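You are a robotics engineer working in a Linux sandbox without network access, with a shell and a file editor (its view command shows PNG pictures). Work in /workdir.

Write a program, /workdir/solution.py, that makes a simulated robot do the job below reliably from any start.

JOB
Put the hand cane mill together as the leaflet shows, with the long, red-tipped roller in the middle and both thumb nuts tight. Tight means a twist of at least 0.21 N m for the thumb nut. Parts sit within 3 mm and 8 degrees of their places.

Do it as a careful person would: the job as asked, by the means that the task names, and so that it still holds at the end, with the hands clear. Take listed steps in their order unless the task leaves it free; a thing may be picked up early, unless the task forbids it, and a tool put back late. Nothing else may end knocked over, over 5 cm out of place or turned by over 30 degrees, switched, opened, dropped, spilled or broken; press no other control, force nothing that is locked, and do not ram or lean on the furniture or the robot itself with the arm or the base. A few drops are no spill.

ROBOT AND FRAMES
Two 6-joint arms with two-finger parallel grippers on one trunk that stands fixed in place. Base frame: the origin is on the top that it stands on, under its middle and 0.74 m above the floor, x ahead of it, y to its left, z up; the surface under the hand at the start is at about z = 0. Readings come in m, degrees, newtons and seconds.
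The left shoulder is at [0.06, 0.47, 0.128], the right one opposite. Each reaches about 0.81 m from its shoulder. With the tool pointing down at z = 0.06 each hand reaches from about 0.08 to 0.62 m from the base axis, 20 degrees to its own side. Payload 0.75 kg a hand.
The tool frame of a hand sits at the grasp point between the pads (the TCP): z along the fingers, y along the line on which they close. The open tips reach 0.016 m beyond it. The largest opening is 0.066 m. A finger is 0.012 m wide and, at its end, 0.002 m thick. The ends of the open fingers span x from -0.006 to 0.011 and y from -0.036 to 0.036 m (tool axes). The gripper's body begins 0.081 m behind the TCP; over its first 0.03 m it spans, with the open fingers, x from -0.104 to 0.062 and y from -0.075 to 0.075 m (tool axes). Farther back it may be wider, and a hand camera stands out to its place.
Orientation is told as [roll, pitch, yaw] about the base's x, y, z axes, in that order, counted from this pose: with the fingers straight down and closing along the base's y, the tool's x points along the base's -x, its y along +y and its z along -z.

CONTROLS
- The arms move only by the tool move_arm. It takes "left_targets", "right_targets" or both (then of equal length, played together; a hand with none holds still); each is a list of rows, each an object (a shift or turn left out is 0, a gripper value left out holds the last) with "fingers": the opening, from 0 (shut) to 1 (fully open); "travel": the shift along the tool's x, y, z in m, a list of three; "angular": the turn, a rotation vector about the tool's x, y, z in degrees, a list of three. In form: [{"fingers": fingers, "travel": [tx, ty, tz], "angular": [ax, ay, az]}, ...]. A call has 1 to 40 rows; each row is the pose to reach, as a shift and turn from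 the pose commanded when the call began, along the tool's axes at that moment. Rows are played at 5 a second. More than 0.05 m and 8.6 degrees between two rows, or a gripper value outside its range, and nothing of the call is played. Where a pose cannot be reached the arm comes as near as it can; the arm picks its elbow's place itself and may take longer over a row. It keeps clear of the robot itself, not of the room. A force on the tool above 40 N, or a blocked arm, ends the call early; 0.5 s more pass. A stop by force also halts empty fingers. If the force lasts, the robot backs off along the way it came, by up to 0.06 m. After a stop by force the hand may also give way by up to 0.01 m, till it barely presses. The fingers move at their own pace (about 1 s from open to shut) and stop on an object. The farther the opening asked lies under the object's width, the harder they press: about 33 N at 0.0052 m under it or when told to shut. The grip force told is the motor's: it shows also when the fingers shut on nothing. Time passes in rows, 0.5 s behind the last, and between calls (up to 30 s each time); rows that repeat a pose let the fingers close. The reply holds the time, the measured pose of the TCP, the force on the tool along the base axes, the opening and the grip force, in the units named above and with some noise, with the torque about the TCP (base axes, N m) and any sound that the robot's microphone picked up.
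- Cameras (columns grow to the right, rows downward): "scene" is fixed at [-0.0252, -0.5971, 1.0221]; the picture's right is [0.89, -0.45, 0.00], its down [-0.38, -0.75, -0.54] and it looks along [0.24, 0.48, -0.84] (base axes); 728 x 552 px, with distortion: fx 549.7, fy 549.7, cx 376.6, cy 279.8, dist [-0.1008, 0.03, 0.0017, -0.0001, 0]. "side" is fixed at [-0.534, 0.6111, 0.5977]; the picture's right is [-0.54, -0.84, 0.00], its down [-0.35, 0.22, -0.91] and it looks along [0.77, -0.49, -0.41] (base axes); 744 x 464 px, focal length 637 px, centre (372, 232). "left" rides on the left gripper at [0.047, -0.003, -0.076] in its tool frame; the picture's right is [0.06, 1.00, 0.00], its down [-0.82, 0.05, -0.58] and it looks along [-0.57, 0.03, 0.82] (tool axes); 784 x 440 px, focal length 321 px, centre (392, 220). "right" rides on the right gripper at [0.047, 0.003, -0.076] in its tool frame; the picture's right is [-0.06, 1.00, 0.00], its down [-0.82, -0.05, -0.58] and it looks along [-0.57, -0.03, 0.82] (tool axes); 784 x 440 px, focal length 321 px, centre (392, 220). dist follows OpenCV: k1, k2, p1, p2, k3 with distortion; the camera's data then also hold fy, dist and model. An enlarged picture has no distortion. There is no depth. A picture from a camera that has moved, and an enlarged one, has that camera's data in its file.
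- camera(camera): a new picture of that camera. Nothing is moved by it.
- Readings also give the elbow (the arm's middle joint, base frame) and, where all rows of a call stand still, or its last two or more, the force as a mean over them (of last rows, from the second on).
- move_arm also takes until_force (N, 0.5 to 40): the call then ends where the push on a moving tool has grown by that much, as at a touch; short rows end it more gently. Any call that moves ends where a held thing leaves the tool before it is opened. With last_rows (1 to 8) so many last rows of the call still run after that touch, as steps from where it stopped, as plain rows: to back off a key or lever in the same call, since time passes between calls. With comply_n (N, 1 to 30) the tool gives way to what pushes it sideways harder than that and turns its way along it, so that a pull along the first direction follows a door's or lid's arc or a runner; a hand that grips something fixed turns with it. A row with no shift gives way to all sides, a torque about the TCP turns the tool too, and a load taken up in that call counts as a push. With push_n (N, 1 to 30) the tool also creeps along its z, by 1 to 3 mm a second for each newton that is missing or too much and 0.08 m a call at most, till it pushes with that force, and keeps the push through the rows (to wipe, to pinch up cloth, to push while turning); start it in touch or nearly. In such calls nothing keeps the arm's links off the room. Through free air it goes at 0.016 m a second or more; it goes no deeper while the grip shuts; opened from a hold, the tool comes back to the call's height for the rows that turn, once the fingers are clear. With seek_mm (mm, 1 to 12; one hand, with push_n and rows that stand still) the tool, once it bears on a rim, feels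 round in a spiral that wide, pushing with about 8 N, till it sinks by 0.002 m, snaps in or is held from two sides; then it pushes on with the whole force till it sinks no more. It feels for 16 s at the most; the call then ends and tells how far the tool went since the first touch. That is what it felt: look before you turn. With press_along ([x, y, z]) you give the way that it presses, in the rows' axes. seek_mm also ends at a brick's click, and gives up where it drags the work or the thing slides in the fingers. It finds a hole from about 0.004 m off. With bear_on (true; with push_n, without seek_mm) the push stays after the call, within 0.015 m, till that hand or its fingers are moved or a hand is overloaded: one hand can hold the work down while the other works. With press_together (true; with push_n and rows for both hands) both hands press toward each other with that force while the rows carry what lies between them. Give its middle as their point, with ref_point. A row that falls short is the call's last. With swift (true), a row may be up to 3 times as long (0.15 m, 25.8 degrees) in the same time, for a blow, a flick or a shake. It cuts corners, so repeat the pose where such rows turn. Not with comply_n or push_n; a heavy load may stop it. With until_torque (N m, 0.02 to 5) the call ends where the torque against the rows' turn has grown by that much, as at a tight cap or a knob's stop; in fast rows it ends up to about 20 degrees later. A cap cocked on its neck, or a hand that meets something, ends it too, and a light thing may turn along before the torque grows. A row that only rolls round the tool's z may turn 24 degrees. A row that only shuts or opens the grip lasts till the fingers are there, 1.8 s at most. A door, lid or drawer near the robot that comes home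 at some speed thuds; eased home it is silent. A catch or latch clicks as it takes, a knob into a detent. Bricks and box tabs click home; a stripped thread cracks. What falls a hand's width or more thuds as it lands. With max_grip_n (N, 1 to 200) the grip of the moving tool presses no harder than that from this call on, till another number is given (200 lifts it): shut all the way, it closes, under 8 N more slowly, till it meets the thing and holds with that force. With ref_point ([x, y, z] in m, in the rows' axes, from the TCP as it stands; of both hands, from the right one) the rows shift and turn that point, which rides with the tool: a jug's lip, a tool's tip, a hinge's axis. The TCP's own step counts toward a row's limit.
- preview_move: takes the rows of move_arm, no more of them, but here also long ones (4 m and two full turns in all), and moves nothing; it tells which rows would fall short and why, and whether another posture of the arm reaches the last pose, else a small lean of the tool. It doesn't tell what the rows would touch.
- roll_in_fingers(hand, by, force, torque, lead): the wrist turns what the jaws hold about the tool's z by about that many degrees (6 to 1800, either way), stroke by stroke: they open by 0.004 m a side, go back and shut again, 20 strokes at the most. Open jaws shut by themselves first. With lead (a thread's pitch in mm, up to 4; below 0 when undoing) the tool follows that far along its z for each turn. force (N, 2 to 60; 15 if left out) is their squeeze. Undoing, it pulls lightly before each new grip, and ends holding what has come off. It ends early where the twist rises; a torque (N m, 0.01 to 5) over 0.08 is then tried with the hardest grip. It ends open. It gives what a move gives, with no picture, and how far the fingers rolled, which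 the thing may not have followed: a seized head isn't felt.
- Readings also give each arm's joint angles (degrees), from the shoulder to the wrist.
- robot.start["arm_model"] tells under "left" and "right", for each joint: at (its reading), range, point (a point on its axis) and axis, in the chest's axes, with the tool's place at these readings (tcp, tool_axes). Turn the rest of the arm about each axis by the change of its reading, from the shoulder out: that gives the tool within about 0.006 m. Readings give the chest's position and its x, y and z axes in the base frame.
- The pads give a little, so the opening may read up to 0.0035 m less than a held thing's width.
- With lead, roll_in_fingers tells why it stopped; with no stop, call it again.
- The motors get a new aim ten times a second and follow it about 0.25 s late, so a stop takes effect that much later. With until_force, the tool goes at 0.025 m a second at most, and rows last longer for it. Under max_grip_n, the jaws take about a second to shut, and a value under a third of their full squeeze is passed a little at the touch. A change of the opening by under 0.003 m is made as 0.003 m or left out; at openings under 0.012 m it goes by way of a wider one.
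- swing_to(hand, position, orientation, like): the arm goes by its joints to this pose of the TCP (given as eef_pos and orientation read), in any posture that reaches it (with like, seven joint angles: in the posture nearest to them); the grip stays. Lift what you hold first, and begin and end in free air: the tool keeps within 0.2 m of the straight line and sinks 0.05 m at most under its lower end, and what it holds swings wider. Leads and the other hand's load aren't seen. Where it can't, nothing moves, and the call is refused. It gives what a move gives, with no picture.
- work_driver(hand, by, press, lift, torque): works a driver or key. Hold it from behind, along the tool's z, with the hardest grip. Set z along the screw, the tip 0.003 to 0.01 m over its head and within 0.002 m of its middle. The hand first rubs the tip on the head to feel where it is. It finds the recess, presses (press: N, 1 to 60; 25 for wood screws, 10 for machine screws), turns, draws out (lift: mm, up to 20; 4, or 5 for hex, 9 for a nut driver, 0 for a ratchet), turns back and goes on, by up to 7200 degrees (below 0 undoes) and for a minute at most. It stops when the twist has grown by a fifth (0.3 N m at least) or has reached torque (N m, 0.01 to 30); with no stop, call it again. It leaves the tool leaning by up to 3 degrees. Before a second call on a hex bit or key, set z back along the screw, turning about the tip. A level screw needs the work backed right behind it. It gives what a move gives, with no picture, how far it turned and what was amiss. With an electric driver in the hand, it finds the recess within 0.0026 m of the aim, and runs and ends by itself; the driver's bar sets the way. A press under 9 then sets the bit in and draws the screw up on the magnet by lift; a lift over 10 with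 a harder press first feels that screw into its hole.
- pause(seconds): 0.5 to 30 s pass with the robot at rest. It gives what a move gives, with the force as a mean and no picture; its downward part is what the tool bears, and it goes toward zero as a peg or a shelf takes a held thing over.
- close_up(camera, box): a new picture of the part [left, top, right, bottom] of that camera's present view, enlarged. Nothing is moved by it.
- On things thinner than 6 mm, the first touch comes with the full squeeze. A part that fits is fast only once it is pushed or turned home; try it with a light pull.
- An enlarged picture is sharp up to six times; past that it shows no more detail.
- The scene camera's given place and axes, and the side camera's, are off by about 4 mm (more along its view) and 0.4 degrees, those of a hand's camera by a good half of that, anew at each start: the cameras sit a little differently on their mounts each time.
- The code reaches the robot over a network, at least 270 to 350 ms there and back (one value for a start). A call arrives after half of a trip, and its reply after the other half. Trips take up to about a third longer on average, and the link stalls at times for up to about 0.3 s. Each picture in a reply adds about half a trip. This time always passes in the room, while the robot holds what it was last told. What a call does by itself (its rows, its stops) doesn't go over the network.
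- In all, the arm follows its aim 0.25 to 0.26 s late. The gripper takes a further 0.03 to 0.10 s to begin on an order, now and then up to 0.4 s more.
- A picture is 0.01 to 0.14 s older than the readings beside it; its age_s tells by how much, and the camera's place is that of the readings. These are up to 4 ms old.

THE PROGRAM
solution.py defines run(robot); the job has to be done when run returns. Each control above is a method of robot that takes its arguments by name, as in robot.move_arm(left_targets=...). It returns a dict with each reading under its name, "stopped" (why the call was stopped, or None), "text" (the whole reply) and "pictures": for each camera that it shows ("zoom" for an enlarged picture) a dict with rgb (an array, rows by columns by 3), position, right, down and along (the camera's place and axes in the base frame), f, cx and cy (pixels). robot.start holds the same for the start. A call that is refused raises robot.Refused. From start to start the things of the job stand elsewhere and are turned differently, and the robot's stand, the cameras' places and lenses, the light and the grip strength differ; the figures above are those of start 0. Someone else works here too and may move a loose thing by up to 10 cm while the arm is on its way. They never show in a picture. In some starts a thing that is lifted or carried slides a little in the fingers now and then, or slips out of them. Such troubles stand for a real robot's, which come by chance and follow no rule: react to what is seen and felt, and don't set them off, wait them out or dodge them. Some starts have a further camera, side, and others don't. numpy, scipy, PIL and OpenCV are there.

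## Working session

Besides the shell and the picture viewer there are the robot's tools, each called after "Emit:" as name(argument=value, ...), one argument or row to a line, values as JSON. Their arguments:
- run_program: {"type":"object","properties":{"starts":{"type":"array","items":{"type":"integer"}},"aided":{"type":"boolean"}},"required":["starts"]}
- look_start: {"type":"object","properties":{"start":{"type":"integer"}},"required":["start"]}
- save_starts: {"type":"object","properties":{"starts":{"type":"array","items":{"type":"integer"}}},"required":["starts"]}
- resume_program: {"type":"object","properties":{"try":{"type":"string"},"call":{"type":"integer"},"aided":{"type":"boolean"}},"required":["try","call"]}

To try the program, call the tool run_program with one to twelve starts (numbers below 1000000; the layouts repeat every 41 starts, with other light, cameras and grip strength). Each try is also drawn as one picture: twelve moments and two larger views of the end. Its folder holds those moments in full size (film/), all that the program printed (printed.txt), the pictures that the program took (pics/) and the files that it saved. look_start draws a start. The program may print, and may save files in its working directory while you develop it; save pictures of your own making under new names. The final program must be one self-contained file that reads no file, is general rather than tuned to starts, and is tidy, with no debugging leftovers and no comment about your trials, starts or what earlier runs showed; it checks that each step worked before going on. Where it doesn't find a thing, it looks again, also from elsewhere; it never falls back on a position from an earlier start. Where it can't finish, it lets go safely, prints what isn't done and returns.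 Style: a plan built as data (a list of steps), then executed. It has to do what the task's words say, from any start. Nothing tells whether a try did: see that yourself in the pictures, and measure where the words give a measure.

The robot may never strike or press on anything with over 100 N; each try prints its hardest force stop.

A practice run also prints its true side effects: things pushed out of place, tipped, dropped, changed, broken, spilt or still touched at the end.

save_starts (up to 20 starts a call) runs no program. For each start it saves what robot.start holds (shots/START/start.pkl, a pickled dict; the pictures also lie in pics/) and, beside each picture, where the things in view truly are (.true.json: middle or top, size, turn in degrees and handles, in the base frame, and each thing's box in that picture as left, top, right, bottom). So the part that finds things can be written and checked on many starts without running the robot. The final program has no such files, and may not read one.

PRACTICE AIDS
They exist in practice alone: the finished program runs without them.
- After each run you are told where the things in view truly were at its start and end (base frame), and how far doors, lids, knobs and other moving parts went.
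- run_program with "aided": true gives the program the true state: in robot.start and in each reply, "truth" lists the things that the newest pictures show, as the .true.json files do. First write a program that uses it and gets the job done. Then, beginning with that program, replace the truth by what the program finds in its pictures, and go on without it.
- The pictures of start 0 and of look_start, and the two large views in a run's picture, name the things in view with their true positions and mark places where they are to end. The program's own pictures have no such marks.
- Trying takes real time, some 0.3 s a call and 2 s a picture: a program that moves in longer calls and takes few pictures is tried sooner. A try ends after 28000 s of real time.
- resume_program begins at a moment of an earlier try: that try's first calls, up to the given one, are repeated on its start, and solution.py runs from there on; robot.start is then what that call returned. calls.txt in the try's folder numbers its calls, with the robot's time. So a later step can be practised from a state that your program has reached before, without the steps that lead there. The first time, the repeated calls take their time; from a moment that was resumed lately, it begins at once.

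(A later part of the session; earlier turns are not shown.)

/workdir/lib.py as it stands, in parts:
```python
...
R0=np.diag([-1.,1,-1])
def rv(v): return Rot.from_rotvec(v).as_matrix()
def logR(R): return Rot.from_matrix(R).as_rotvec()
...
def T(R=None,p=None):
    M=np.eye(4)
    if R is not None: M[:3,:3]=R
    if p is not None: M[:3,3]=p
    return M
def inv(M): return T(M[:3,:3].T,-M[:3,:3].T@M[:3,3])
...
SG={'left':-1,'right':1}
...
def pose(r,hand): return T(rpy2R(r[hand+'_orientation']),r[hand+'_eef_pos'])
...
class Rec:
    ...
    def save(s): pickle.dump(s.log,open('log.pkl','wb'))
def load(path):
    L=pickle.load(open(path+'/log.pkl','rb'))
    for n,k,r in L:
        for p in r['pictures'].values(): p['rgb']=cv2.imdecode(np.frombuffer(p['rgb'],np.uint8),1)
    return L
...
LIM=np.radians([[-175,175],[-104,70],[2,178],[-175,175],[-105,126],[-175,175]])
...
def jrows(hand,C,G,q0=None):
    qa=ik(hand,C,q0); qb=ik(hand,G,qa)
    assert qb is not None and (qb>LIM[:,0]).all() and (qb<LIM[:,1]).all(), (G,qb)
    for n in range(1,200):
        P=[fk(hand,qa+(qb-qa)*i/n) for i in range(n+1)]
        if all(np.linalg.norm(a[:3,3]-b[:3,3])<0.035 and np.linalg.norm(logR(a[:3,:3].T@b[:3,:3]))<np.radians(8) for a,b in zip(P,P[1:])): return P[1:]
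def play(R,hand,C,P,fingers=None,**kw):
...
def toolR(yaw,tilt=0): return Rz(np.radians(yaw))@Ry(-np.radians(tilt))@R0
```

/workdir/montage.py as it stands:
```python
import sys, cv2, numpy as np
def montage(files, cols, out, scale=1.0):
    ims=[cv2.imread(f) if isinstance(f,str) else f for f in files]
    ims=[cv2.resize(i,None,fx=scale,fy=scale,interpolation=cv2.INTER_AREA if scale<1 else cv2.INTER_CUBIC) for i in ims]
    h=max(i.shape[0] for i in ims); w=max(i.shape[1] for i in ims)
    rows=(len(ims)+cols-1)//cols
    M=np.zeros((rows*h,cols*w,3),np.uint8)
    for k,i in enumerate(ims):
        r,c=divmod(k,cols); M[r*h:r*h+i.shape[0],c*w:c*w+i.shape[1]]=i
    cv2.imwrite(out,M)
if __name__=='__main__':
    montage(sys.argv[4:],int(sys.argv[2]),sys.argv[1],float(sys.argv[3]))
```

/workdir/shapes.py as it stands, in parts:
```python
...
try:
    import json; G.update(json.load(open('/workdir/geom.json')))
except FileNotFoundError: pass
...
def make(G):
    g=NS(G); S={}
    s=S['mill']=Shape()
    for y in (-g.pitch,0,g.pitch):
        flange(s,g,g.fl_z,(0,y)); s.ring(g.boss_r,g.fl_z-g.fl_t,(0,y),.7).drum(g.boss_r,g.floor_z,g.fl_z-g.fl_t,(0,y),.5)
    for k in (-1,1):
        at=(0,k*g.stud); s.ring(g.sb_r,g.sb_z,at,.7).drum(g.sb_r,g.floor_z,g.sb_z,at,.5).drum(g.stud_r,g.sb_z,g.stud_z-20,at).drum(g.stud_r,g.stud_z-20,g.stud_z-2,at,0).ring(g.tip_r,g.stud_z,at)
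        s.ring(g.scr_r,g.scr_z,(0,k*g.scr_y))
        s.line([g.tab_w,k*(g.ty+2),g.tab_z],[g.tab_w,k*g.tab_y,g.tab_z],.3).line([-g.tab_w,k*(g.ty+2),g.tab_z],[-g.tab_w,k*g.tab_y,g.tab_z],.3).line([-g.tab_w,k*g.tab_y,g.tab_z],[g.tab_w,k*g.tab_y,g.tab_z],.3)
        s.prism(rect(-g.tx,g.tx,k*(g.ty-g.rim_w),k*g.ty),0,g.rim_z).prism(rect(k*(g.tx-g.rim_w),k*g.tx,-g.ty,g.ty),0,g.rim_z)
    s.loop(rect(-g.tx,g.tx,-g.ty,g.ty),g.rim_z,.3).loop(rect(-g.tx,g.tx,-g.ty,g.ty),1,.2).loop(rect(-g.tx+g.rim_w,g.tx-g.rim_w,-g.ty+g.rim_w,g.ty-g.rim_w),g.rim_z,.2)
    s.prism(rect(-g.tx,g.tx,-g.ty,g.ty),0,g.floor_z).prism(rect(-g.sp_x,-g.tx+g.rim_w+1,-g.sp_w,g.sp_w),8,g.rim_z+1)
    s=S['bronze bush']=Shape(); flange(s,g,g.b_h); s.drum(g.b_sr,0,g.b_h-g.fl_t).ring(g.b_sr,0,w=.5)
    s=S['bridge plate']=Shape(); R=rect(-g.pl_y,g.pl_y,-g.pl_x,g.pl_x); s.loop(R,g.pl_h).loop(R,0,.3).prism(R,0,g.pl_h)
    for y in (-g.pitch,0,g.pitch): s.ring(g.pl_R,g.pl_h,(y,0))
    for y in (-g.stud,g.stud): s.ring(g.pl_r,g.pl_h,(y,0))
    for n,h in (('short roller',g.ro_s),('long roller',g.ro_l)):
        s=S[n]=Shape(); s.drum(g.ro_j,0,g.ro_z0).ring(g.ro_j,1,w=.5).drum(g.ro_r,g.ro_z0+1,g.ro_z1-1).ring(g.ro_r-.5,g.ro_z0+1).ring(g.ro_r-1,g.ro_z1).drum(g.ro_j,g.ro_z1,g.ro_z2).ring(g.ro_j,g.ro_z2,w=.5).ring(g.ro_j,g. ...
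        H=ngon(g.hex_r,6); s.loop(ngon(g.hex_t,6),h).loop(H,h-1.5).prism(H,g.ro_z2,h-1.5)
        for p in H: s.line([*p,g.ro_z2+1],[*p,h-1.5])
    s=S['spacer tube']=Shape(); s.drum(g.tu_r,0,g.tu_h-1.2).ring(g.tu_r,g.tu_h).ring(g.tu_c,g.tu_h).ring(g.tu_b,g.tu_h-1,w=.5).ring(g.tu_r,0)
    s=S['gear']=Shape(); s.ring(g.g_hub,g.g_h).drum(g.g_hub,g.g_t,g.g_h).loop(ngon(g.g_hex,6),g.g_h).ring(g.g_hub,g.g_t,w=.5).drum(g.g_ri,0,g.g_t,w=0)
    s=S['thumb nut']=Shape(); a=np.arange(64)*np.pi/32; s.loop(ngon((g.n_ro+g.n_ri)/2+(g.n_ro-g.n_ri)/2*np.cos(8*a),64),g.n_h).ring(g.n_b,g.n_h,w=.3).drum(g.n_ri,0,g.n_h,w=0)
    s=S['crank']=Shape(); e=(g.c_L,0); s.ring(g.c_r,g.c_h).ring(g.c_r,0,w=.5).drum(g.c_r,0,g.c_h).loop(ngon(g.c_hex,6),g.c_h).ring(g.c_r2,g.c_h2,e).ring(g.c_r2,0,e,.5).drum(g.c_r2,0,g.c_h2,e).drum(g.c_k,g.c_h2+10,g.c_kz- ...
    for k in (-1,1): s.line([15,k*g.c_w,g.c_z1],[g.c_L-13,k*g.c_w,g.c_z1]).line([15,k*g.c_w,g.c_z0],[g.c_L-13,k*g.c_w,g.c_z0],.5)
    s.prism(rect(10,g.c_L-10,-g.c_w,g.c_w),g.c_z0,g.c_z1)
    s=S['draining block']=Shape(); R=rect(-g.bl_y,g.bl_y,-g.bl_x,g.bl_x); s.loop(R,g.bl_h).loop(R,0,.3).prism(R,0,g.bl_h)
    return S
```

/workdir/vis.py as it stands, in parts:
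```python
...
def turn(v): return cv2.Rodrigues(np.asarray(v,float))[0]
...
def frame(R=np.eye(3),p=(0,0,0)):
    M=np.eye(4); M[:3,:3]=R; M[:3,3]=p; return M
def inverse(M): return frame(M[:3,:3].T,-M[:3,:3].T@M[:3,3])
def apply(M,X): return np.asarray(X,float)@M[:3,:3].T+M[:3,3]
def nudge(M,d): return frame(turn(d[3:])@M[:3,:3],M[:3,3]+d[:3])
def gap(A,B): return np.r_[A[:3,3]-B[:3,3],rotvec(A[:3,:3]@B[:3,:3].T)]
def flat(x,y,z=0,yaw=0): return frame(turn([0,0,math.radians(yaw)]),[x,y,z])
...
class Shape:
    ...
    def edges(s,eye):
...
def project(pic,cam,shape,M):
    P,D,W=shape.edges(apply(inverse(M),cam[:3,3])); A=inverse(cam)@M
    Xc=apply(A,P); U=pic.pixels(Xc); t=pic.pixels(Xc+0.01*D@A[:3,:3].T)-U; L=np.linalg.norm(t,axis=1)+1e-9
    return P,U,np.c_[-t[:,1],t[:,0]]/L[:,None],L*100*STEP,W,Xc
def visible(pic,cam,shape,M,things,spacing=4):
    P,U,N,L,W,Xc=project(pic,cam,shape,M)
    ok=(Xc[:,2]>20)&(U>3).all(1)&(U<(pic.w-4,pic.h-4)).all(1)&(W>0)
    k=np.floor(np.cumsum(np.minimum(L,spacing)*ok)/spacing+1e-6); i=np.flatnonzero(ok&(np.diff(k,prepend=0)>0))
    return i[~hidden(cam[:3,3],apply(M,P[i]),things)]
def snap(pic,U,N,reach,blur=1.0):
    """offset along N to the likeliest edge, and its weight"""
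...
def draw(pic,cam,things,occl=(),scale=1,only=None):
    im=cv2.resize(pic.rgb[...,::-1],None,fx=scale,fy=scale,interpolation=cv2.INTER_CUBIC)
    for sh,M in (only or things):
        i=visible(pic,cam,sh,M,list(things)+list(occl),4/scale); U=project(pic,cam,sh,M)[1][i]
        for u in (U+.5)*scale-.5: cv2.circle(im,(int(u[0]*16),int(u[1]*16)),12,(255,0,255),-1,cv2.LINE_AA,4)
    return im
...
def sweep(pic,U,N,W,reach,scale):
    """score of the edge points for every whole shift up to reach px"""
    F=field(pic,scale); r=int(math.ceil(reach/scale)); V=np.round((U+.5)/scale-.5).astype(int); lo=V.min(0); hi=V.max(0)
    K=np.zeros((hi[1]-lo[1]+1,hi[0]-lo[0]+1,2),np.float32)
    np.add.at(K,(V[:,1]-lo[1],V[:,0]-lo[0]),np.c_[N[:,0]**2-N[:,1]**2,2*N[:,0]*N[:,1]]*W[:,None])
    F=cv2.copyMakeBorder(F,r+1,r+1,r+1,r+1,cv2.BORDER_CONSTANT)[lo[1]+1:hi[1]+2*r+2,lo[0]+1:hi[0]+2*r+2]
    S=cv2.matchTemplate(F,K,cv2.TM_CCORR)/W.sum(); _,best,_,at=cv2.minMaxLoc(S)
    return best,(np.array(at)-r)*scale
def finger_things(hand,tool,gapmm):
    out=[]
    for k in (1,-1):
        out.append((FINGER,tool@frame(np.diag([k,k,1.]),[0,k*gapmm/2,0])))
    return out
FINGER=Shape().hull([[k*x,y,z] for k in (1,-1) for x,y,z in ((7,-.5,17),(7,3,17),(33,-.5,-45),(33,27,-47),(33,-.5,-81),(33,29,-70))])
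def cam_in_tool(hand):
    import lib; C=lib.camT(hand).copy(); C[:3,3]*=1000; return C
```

View /workdir/tmp/m3.png

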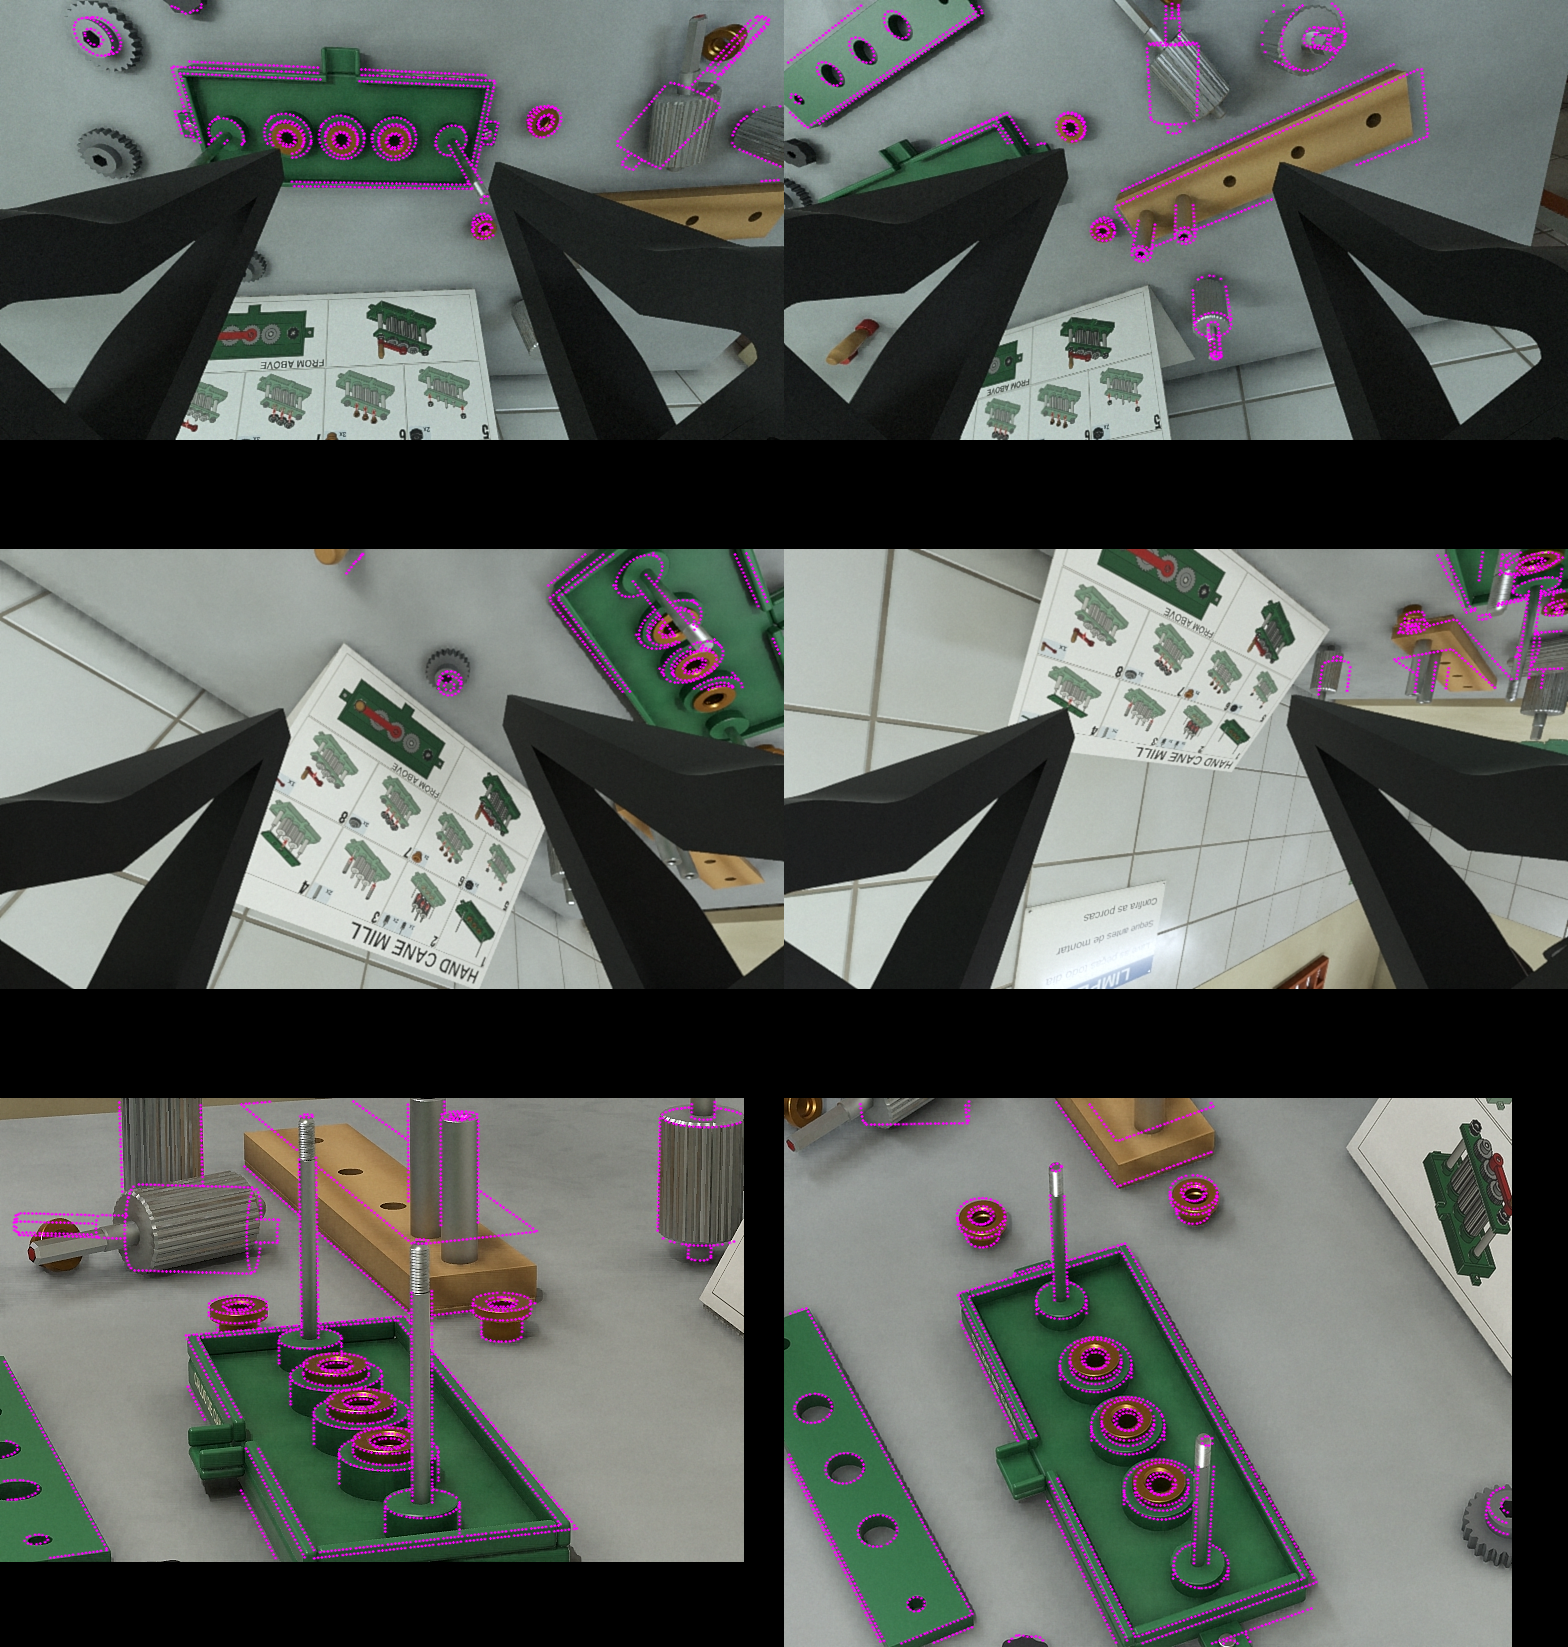

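```bash
cd /workdir; sed -i 's/bl_h=40/bl_h=22/' shapes.py; sed -i 's/((7,-.5,17),(7,3,17),(33,-.5,-45),(33,27,-47),(33,-.5,-81),(33,29,-70))/((7,-.5,17),(7,3,17),(27,-.5,-45),(27,24,-48),(27,-.5,-81),(27,29,-70))/' vis.py
cat > geo2.py <<'E'
import lib,pickle,json,vis,shapes,sys
from vis import *
from montage import montage
import scipy.sparse as sp
np.set_printoptions(suppress=True,linewidth=200,precision=2)
G=dict(shapes.G); S=shapes.make(G)
views,bodies=pickle.load(open(sys.argv[1],'rb'))
if 'geo0' in sys.argv[1]: views=[v for j,v in enumerate(views) if j not in (15,16)]
def things(): return [(S[b[0]],b[1]) for b in bodies]
def occl(v): return finger_things(v['hand'],v['cam']@inverse(cam_in_tool(v['hand'])),66) if v['hand'] else []
def score(v,pic,sh,M,reach=6,scale=2):
    i=visible(pic,v['cam'],sh,M,[(sh,M)]+occl(v),3); _,U,N,_,W,_=project(pic,v['cam'],sh,M)
    return sweep(pic,U[i],N[i],W[i],reach,scale)[0] if len(i)>5 else 0
if 'geo0' in sys.argv[1]:
  for b in bodies:
    if b[0]=='long roller':
        c=[(score(views[6],views[6]['pics'][0],S[b[0]],flat(257,477,24,a)@frame(turn([0,np.pi/2,0]))@flat(0,0,-75)),a) for a in range(160,220,2)]; a=max(c)[1]; print(max(c))
        b[1]=flat(257,477,24,a)@frame(turn([0,np.pi/2,0]))@flat(0,0,-75); b[3]=b[1].copy(); b[2]=np.array([3,3,3,.2,.2,.2])
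keys=[k for k in G if k not in ('floor_z','sp_w','sp_x','bl_r','bl_p','bl_0','g_ro','g_ri','pl_h','g_h','b_h','tu_h')]
G0=dict(G)
nv,nb,ng=len(views),len(bodies),len(keys); n=6*nv+6*nb+ng
for it,(reach,free) in enumerate(eval(sys.argv[3])):
    vis.NOSOLID=True; SD={}
    if free:
        for k in keys:
            s2=shapes.make({**G,k:G[k]+1e-4}); SD[k]={m:s2[m] for m in S if s2[m].P.shape==S[m].P.shape and (np.abs(s2[m].P-S[m].P).max()>0 or s2[m].walls!=S[m].walls)}
    vis.NOSOLID=False
    H=np.zeros((n,n)); g=np.zeros(n); stats=[]
    for iv,v in enumerate(views):
        cam=v['cam']; res=[]
        for pic in v['pics']:
            for ib,b in enumerate(bodies):
                sh,M=S[b[0]],b[1]; i=visible(pic,cam,sh,M,things()+occl(v),5)
                if len(i)<4: continue
                P,U,N,Lp,W,Xc=project(pic,cam,sh,M); P,U,N,W,Xc=P[i],U[i],N[i],W[i],Xc[i]
                mm=pic.f/np.median(Xc[:,2]); rc=float(np.clip(reach*mm,1.0,14)) if reach<1 else float(np.clip(reach*mm,reach,14))
                d,q=snap(pic,U,N,rc); w=W*q*np.clip(1-(d/(2*rc))**2,0,1)**2/(1+(0.1*mm/0.3)**2)
                gc=np.c_[N,-(N*Xc[:,:2]).sum(1)/Xc[:,2]]*pic.f/Xc[:,2:]; gw=gc@cam[:3,:3].T; X=apply(M,P)
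                J=[-gw,-np.cross(X-cam[:3,3],gw),gw,np.cross(X-M[:3,3],gw)]; idx=[*range(6*iv,6*iv+6),*range(6*nv+6*ib,6*nv+6*ib+6)]
                for ik,k in enumerate(keys):
                    if free and b[0] in SD[k]:
                        P2=SD[k][b[0]].edges(apply(inverse(M),cam[:3,3]))[0]
                        if len(P2)==len(Lp): J.append((((P2[i]-P)/1e-4@M[:3,:3].T)*gw).sum(1)[:,None]); idx.append(6*nv+6*nb+ik)
                J=np.hstack(J); H[np.ix_(idx,idx)]+=J.T@(J*w[:,None]); g[idx]+=J.T@(w*d); res.append(np.c_[d,w])
            pic._g={}
        res=np.concatenate(res); stats.append(np.sqrt((res[:,0]**2*res[:,1]).sum()/res[:,1].sum()))
        sg=np.array([15,15,15,.1,.1,.1]); a=slice(6*iv,6*iv+6); H[a,a]+=np.diag(1/sg**2); g[a]-=gap(cam,v['pics'][0].read)/sg**2
    for ib,b in enumerate(bodies):
        a=slice(6*nv+6*ib,6*nv+6*ib+6); H[a,a]+=np.diag(1/b[2]**2); g[a]-=gap(b[1],b[3])/b[2]**2
    a=slice(6*nv+6*nb,n); H[a,a]+=np.eye(ng)*(0.3 if free else 1e8)
    x=np.linalg.solve(H,g)
    for iv,v in enumerate(views): v['cam']=nudge(v['cam'],x[6*iv:6*iv+6])
    for ib,b in enumerate(bodies): b[1]=nudge(b[1],x[6*nv+6*ib:6*nv+6*ib+6])
    for ik,k in enumerate(keys): G[k]+=x[6*nv+6*nb+ik]
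    S=shapes.make(G); print(it,np.array(stats),flush=True)
sd=np.sqrt(np.diag(np.linalg.inv(H)))[6*nv+6*nb:]
print(' '.join(f'{k}={G[k]:.2f}({s:.2f})' for k,s in zip(keys,sd)))
for b in bodies: print(b[0],gap(b[1],b[3])*[1,1,1,57.3,57.3,57.3])
json.dump({k:float(v) for k,v in G.items()},open('geom.json','w')); pickle.dump((views,bodies),open(sys.argv[2],'wb'))
E
time python3 geo2.py tmp/geo0.pkl tmp/geo1.pkl "[(4,0)]*3+[(2.5,0)]*2+[(2,1)]*4+[(1.2,1)]*4+[(.7,1)]*3" | tail -22
cat > geo3.py <<'E'
import sys,pickle,shapes
from vis import *
from montage import montage
S=shapes.make(shapes.G); views,bodies=pickle.load(open(sys.argv[1],'rb')); th=[(S[b[0]],b[1]) for b in bodies]
def occl(v): return finger_things(v['hand'],v['cam']@inverse(cam_in_tool(v['hand'])),66) if v['hand'] else []
montage([draw(views[a]['pics'][b],views[a]['cam'],th,occl(views[a]))[:464] for a,b in eval(sys.argv[2])],2,'tmp/m3.png')
E
python3 geo3.py tmp/geo1.pkl "[(2,1),(3,1),(5,1),(15,1),(15,4),(15,6)]"
```

```text
11 [0.59 0.63 0.78 0.72 0.9  0.76 0.9  1.13 0.79 0.69 0.42 1.87 1.65 1.11 1.66 0.83 0.72]
12 [0.59 0.62 0.78 0.72 0.91 0.76 0.9  1.1  0.79 0.69 0.41 1.88 1.66 1.1  1.66 0.82 0.71]
13 [0.49 0.52 0.66 0.61 0.75 0.61 0.7  0.88 0.63 0.59 0.39 1.19 1.08 0.76 1.09 0.66 0.56]
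14 [0.49 0.51 0.65 0.6  0.75 0.58 0.69 0.88 0.62 0.58 0.4  1.21 1.06 0.76 1.06 0.64 0.55]
15 [0.49 0.5  0.65 0.6  0.72 0.56 0.66 0.81 0.61 0.58 0.4  1.2  1.05 0.74 1.06 0.62 0.53]
pitch=49.47(0.02) stud=104.98(0.05) fl_z=35.77(0.04) fl_t=5.66(0.03) fl_r=14.94(0.01) ch_r=7.26(0.02) bore_r=7.23(0.02) ch_d=0.76(0.04) boss_r=20.95(0.02) sb_r=14.91(0.03) sb_z=29.76(0.05) stud_r=3.99(0.01) stud_z=139.38(0.09) tip_r=3.47(0.07) tx=54.52(0.03) ty=134.61(0.06) rim_z=26.37(0.04) rim_w=5.17(0.03) scr_y=147.19(0.09) scr_z=10.79(0.11) scr_r=4.66(0.05) tab_w=11.75(0.10) tab_y=156.97(0.12) tab_z=7.52(0.12) b_sr=9.92(0.06) pl_x=25.00(0.02) pl_y=124.83(0.07) pl_R=10.87(0.03) pl_r=4.80(0.06) ro_r=23.84(0.02) ro_z0=15.23(0.09) ro_z1=84.36(0.08) ro_j=6.96(0.04) ro_z2=105.39(0.15) hex_r=6.57(0.03) hex_t=4.89(0.11) ro_s=128.01(0.12) ro_l=148.72(0.12) tu_r=9.99(0.02) tu_c=4.42(0.04) tu_b=4.44(0.06) g_t=11.99(0.12) g_hub=13.45(0.04) g_hex=7.15(0.07) n_ro=14.07(0.08) n_ri=15.95(0.08) n_h=17.01(0.10) n_b=3.88(0.16) c_r=14.90(0.05) c_h=18.18(0.11) c_hex=6.96(0.14) c_L=105.20(0.12) c_r2=12.79(0.08) c_h2=15.57(0.14) c_w=8.48(0.05) c_z0=2.22(0.14) c_z1=14.35(0.10) c_k=11.40(0.06) c_kz=73.00(1.83) bl_x=35.02(0.02) bl_y=165.01(0.12) bl_h=21.69(0.06)
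mill [-0.02  3.75  0.    0.   -0.    0.  ]
bronze bush [-0.04  0.13 -0.16  0.   -0.    0.  ]
short roller [ 0.    0.18  0.01  0.   -0.   -1.02]
gear [-0.07 -0.12  0.06  0.   -0.   -0.57]
bronze bush [-0.59 -0.04 -0.1   0.   -0.    0.  ]
long roller [ -0.11  -2.14   0.13 -16.2   -7.25  -1.59]
gear [ 0.03 -0.23  0.01  0.   -0.    0.17]
short roller [-0.04  0.1  -0.01  0.   -0.    0.07]
gear [ 0.11 -0.31 -0.    0.    0.    0.04]
spacer tube [ 0.62  0.1  -0.22  0.19 -0.05  0.  ]
spacer tube [-0.17  0.2  -0.17  0.07 -0.08  0.  ]
bridge plate [ 0.18  0.32  0.05  0.   -0.    0.05]
crank [ 0.4  -0.17  0.02  0.    0.   -0.18]
thumb nut [-0.47  0.2   0.    0.   -0.    0.01]
thumb nut [0. 0. 0. 0. 0. 0.]
draining block [ 0.02 -0.31  0.11 -0.   -0.   -0.19]
real	1m1.131s
user	1m12.471s
sys	0m2.965s
```

View /workdir/tmp/m3.png

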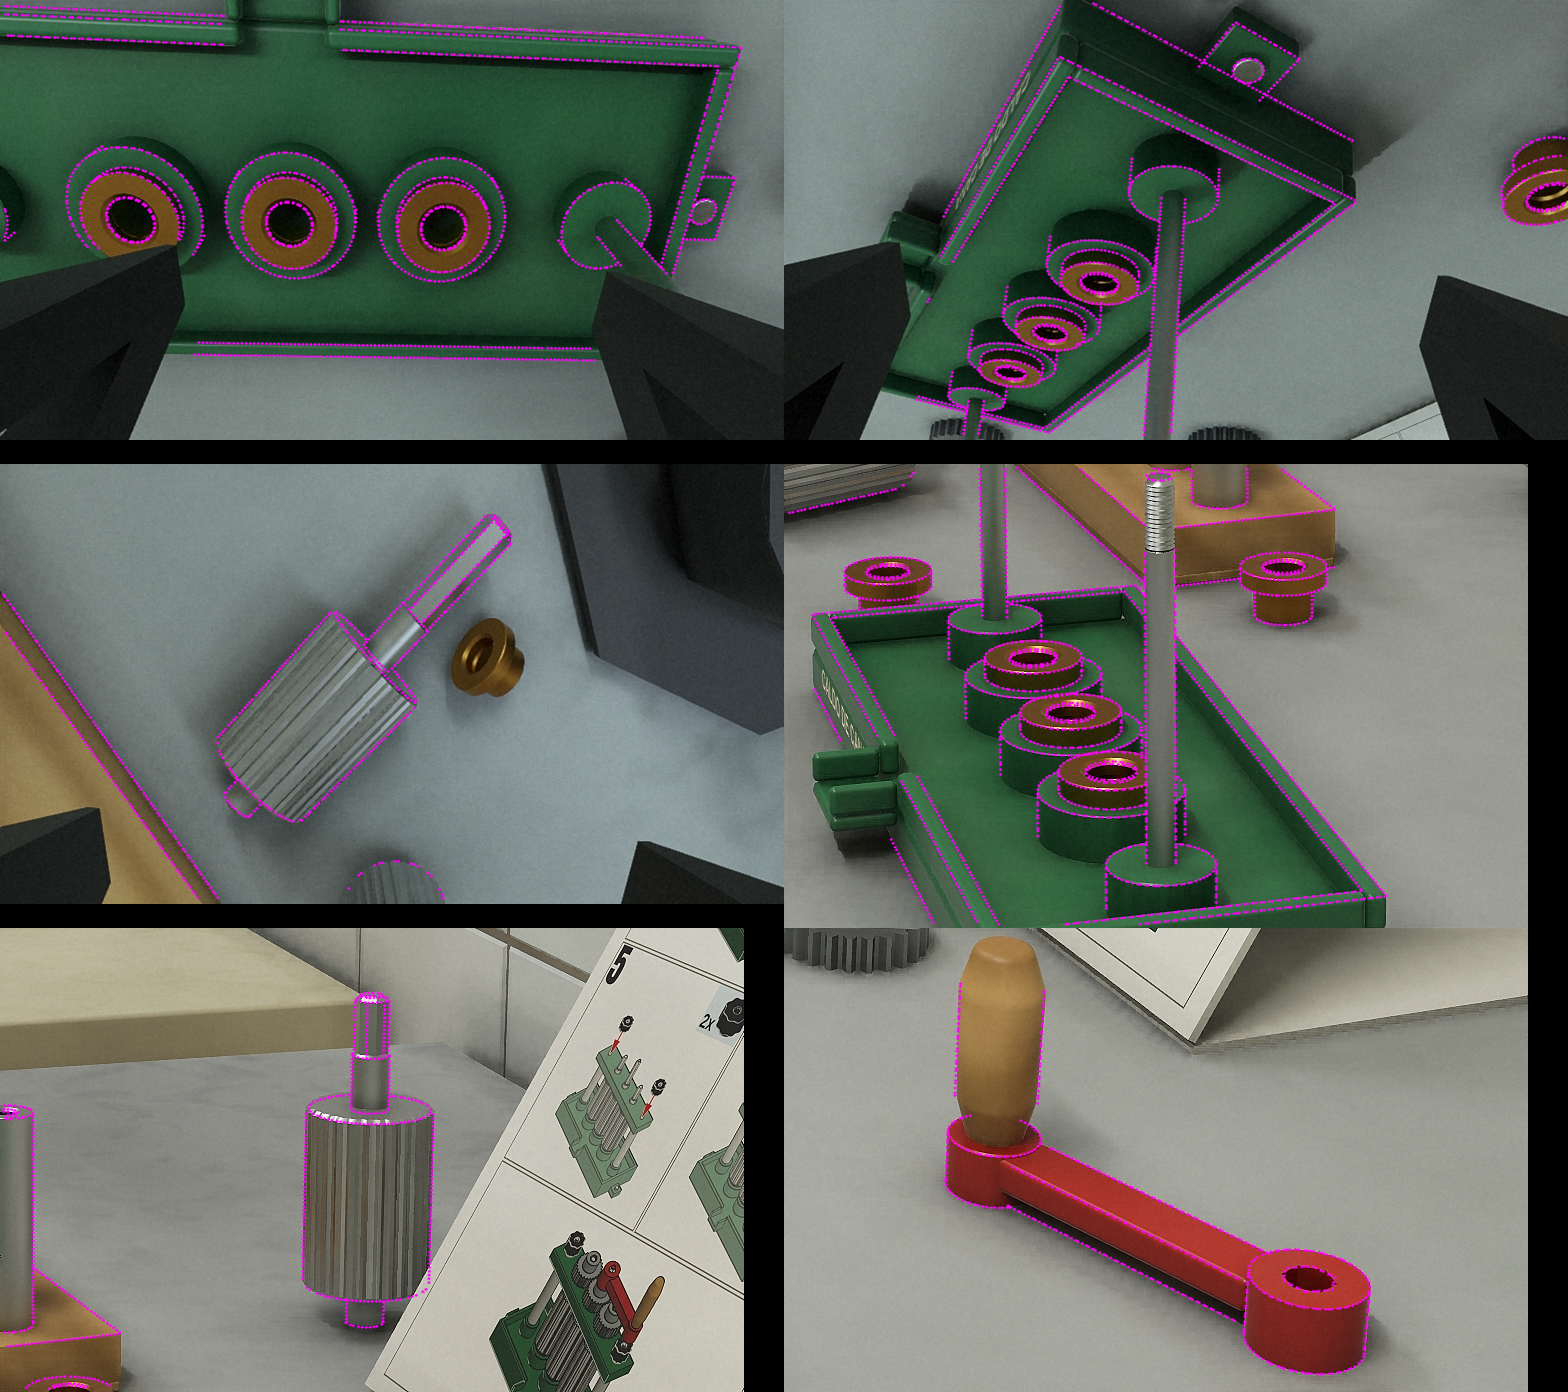

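```bash
cd /workdir; python3 - <<'E'
import json
G=json.load(open('geom.json')); G.update(ch_r=8.75,ch_d=1.5,bore_r=7.25,tu_c=5.7,tu_b=4.5,fl_t=6,fl_z=36); json.dump(G,open('geom.json','w'))
E
python3 geo2.py tmp/geo1.pkl tmp/geo2.pkl "[(.5,0)]*2+[(.4,1)]*4" | grep pitch; python3 geo3.py tmp/geo2.pkl "[(2,2),(9,1),(11,1),(12,1),(7,1),(14,1)]"
```

```text
pitch=49.49(0.02) stud=104.98(0.05) fl_z=35.93(0.04) fl_t=5.98(0.03) fl_r=14.95(0.01) ch_r=8.63(0.02) bore_r=7.28(0.03) ch_d=1.30(0.04) boss_r=20.96(0.02) sb_r=14.92(0.03) sb_z=29.62(0.05) stud_r=3.99(0.01) stud_z=139.23(0.09) tip_r=3.17(0.07) tx=54.40(0.03) ty=134.53(0.06) rim_z=26.37(0.04) rim_w=5.08(0.03) scr_y=147.16(0.09) scr_z=10.60(0.11) scr_r=4.65(0.05) tab_w=11.72(0.10) tab_y=156.78(0.12) tab_z=7.67(0.13) b_sr=10.02(0.06) pl_x=24.94(0.02) pl_y=124.87(0.07) pl_R=10.85(0.03) pl_r=4.80(0.06) ro_r=23.83(0.02) ro_z0=15.33(0.10) ro_z1=84.07(0.08) ro_j=6.94(0.04) ro_z2=105.31(0.16) hex_r=6.54(0.03) hex_t=4.80(0.14) ro_s=128.16(0.13) ro_l=148.59(0.13) tu_r=9.99(0.02) tu_c=5.69(0.05) tu_b=4.41(0.06) g_t=12.02(0.13) g_hub=13.44(0.04) g_hex=7.03(0.08) n_ro=14.12(0.09) n_ri=15.95(0.08) n_h=16.94(0.10) n_b=3.82(0.18) c_r=14.91(0.05) c_h=18.06(0.11) c_hex=7.19(0.16) c_L=104.95(0.12) c_r2=12.84(0.08) c_h2=15.48(0.15) c_w=8.47(0.05) c_z0=2.21(0.14) c_z1=14.31(0.10) c_k=11.40(0.07) c_kz=73.00(1.83) bl_x=35.01(0.02) bl_y=165.06(0.11) bl_h=21.63(0.06)
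```

View /workdir/tmp/m3.png

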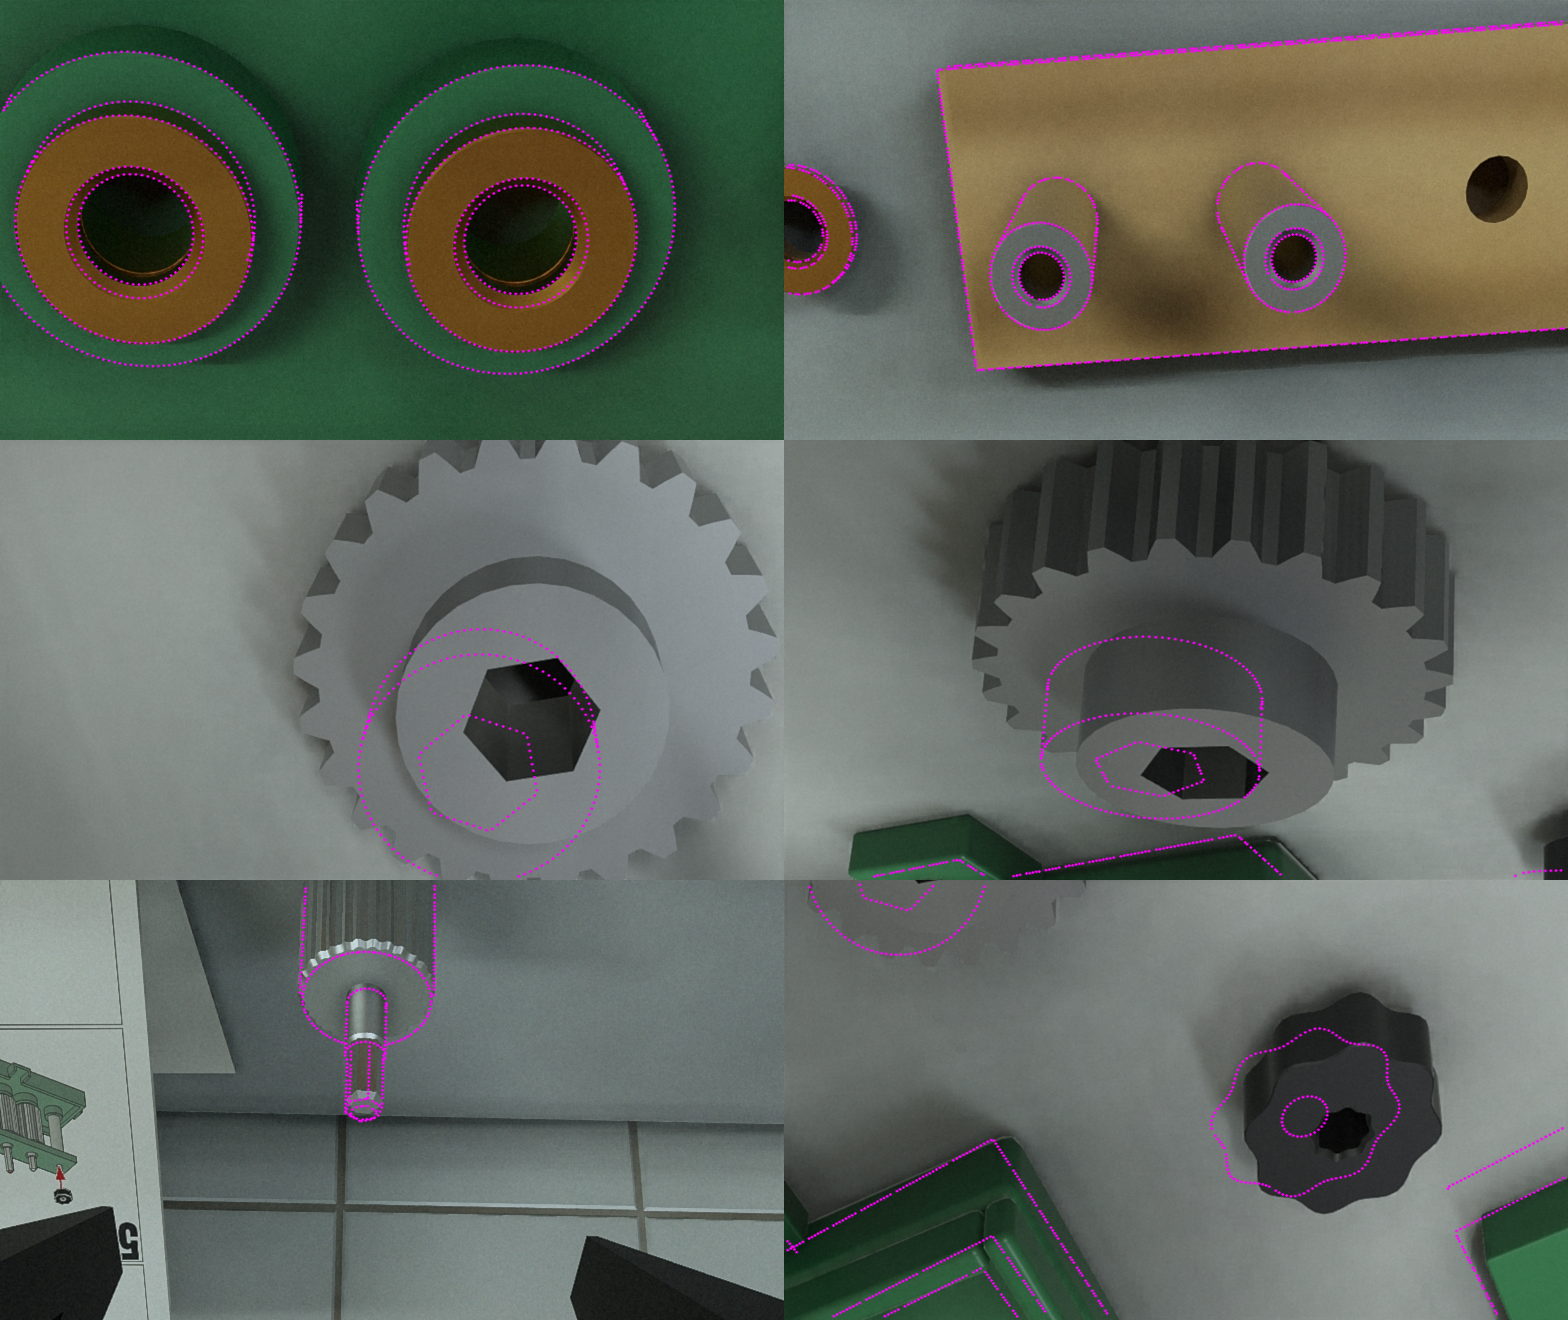

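```bash
cd /workdir
sed -i 's/H=ngon(g.hex_r,6); s.loop(ngon(g.hex_t,6),h)/H=ngon(g.hex_r,6,phase=30); s.loop(ngon(g.hex_t,6,phase=30),h)/; s/ngon(g.g_hex,6)/ngon(g.g_hex,6,phase=30)/' shapes.py
cat > solution.py <<'E'
import sys; sys.path.insert(0,'/workdir')
from lib import *
def run(robot):
    R=Rec(robot); C={}; rng=np.random.default_rng(1)
    th=robot.start['truth']; pl=[t for t in th if t['name']=='bridge plate'][0]['centre']
    park={h:T(toolR(-SG[h]*20),[0.33,-SG[h]*0.6,0.25]) for h in SG}
    for h in ('left','right'):
        C[h]=pose(robot.start,h); C[h][:3,:3]=R0; C[h][2,3]=0.26; R.swing_to(hand=h,position=list(C[h][:3,3]),orientation=[0,0,0])
    for h in SG: C[h],r=play(R,h,C[h],jrows(h,C[h],park[h]))
    for c in ('scene','side'): R.camera(camera=c)
    for h in SG:
        s=SG[h]; n=0
        while n<45:
            X=np.array([0.3,pl[1],0.03]) if n%3 else np.array([rng.uniform(0.2,0.42),-s*rng.uniform(0.1,0.4),0.0])
            X[:2]+=rng.uniform(-.05,.05,2)
            Rt=rv(np.r_[rng.normal(size=2)*(0.35 if n%2 else 0.0),0])@toolR(rng.uniform(-180,180)); a=np.radians(rng.uniform(12,22)); d=rng.uniform(0.24,0.38)
            G=T(Rt,X-Rt@(np.array([0.047,0,-0.076])+d*np.array([-np.sin(a),0,np.cos(a)])))
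            q=ik(h,G)
            if q is None or G[2,3]<0.2 or G[0,3]>0.46 or G[0,3]<0.14 or Rt[2,2]>-0.7 or not(-60<np.degrees(q[0])<73) or (q<LIM[:,0]+.1).any() or (q>LIM[:,1]-.1).any() or q[4]<0.4 or q[2]<0.35: continue
            P=jrows(h,C[h],G)
            if min(p[2,3] for p in P)<0.195: continue
            rows=[{'travel':list((inv(C[h])@p)[:3,3]),'angular':list(np.degrees(logR((inv(C[h])@p)[:3,:3])))} for p in P[:40]]
            t=R.preview_move(**{h+'_targets':rows})['text']
            if 'short' in t: print(t[-150:]); continue
            C[h],r=play(R,h,C[h],P+[P[-1]]*2); R.camera(camera=h); n+=1
            if 'out of reach' in r['text']: print('LOST',h,n)
        C[h],r=play(R,h,C[h],jrows(h,C[h],park[h]))
    R.save()
E
```

```text
(no output)
```

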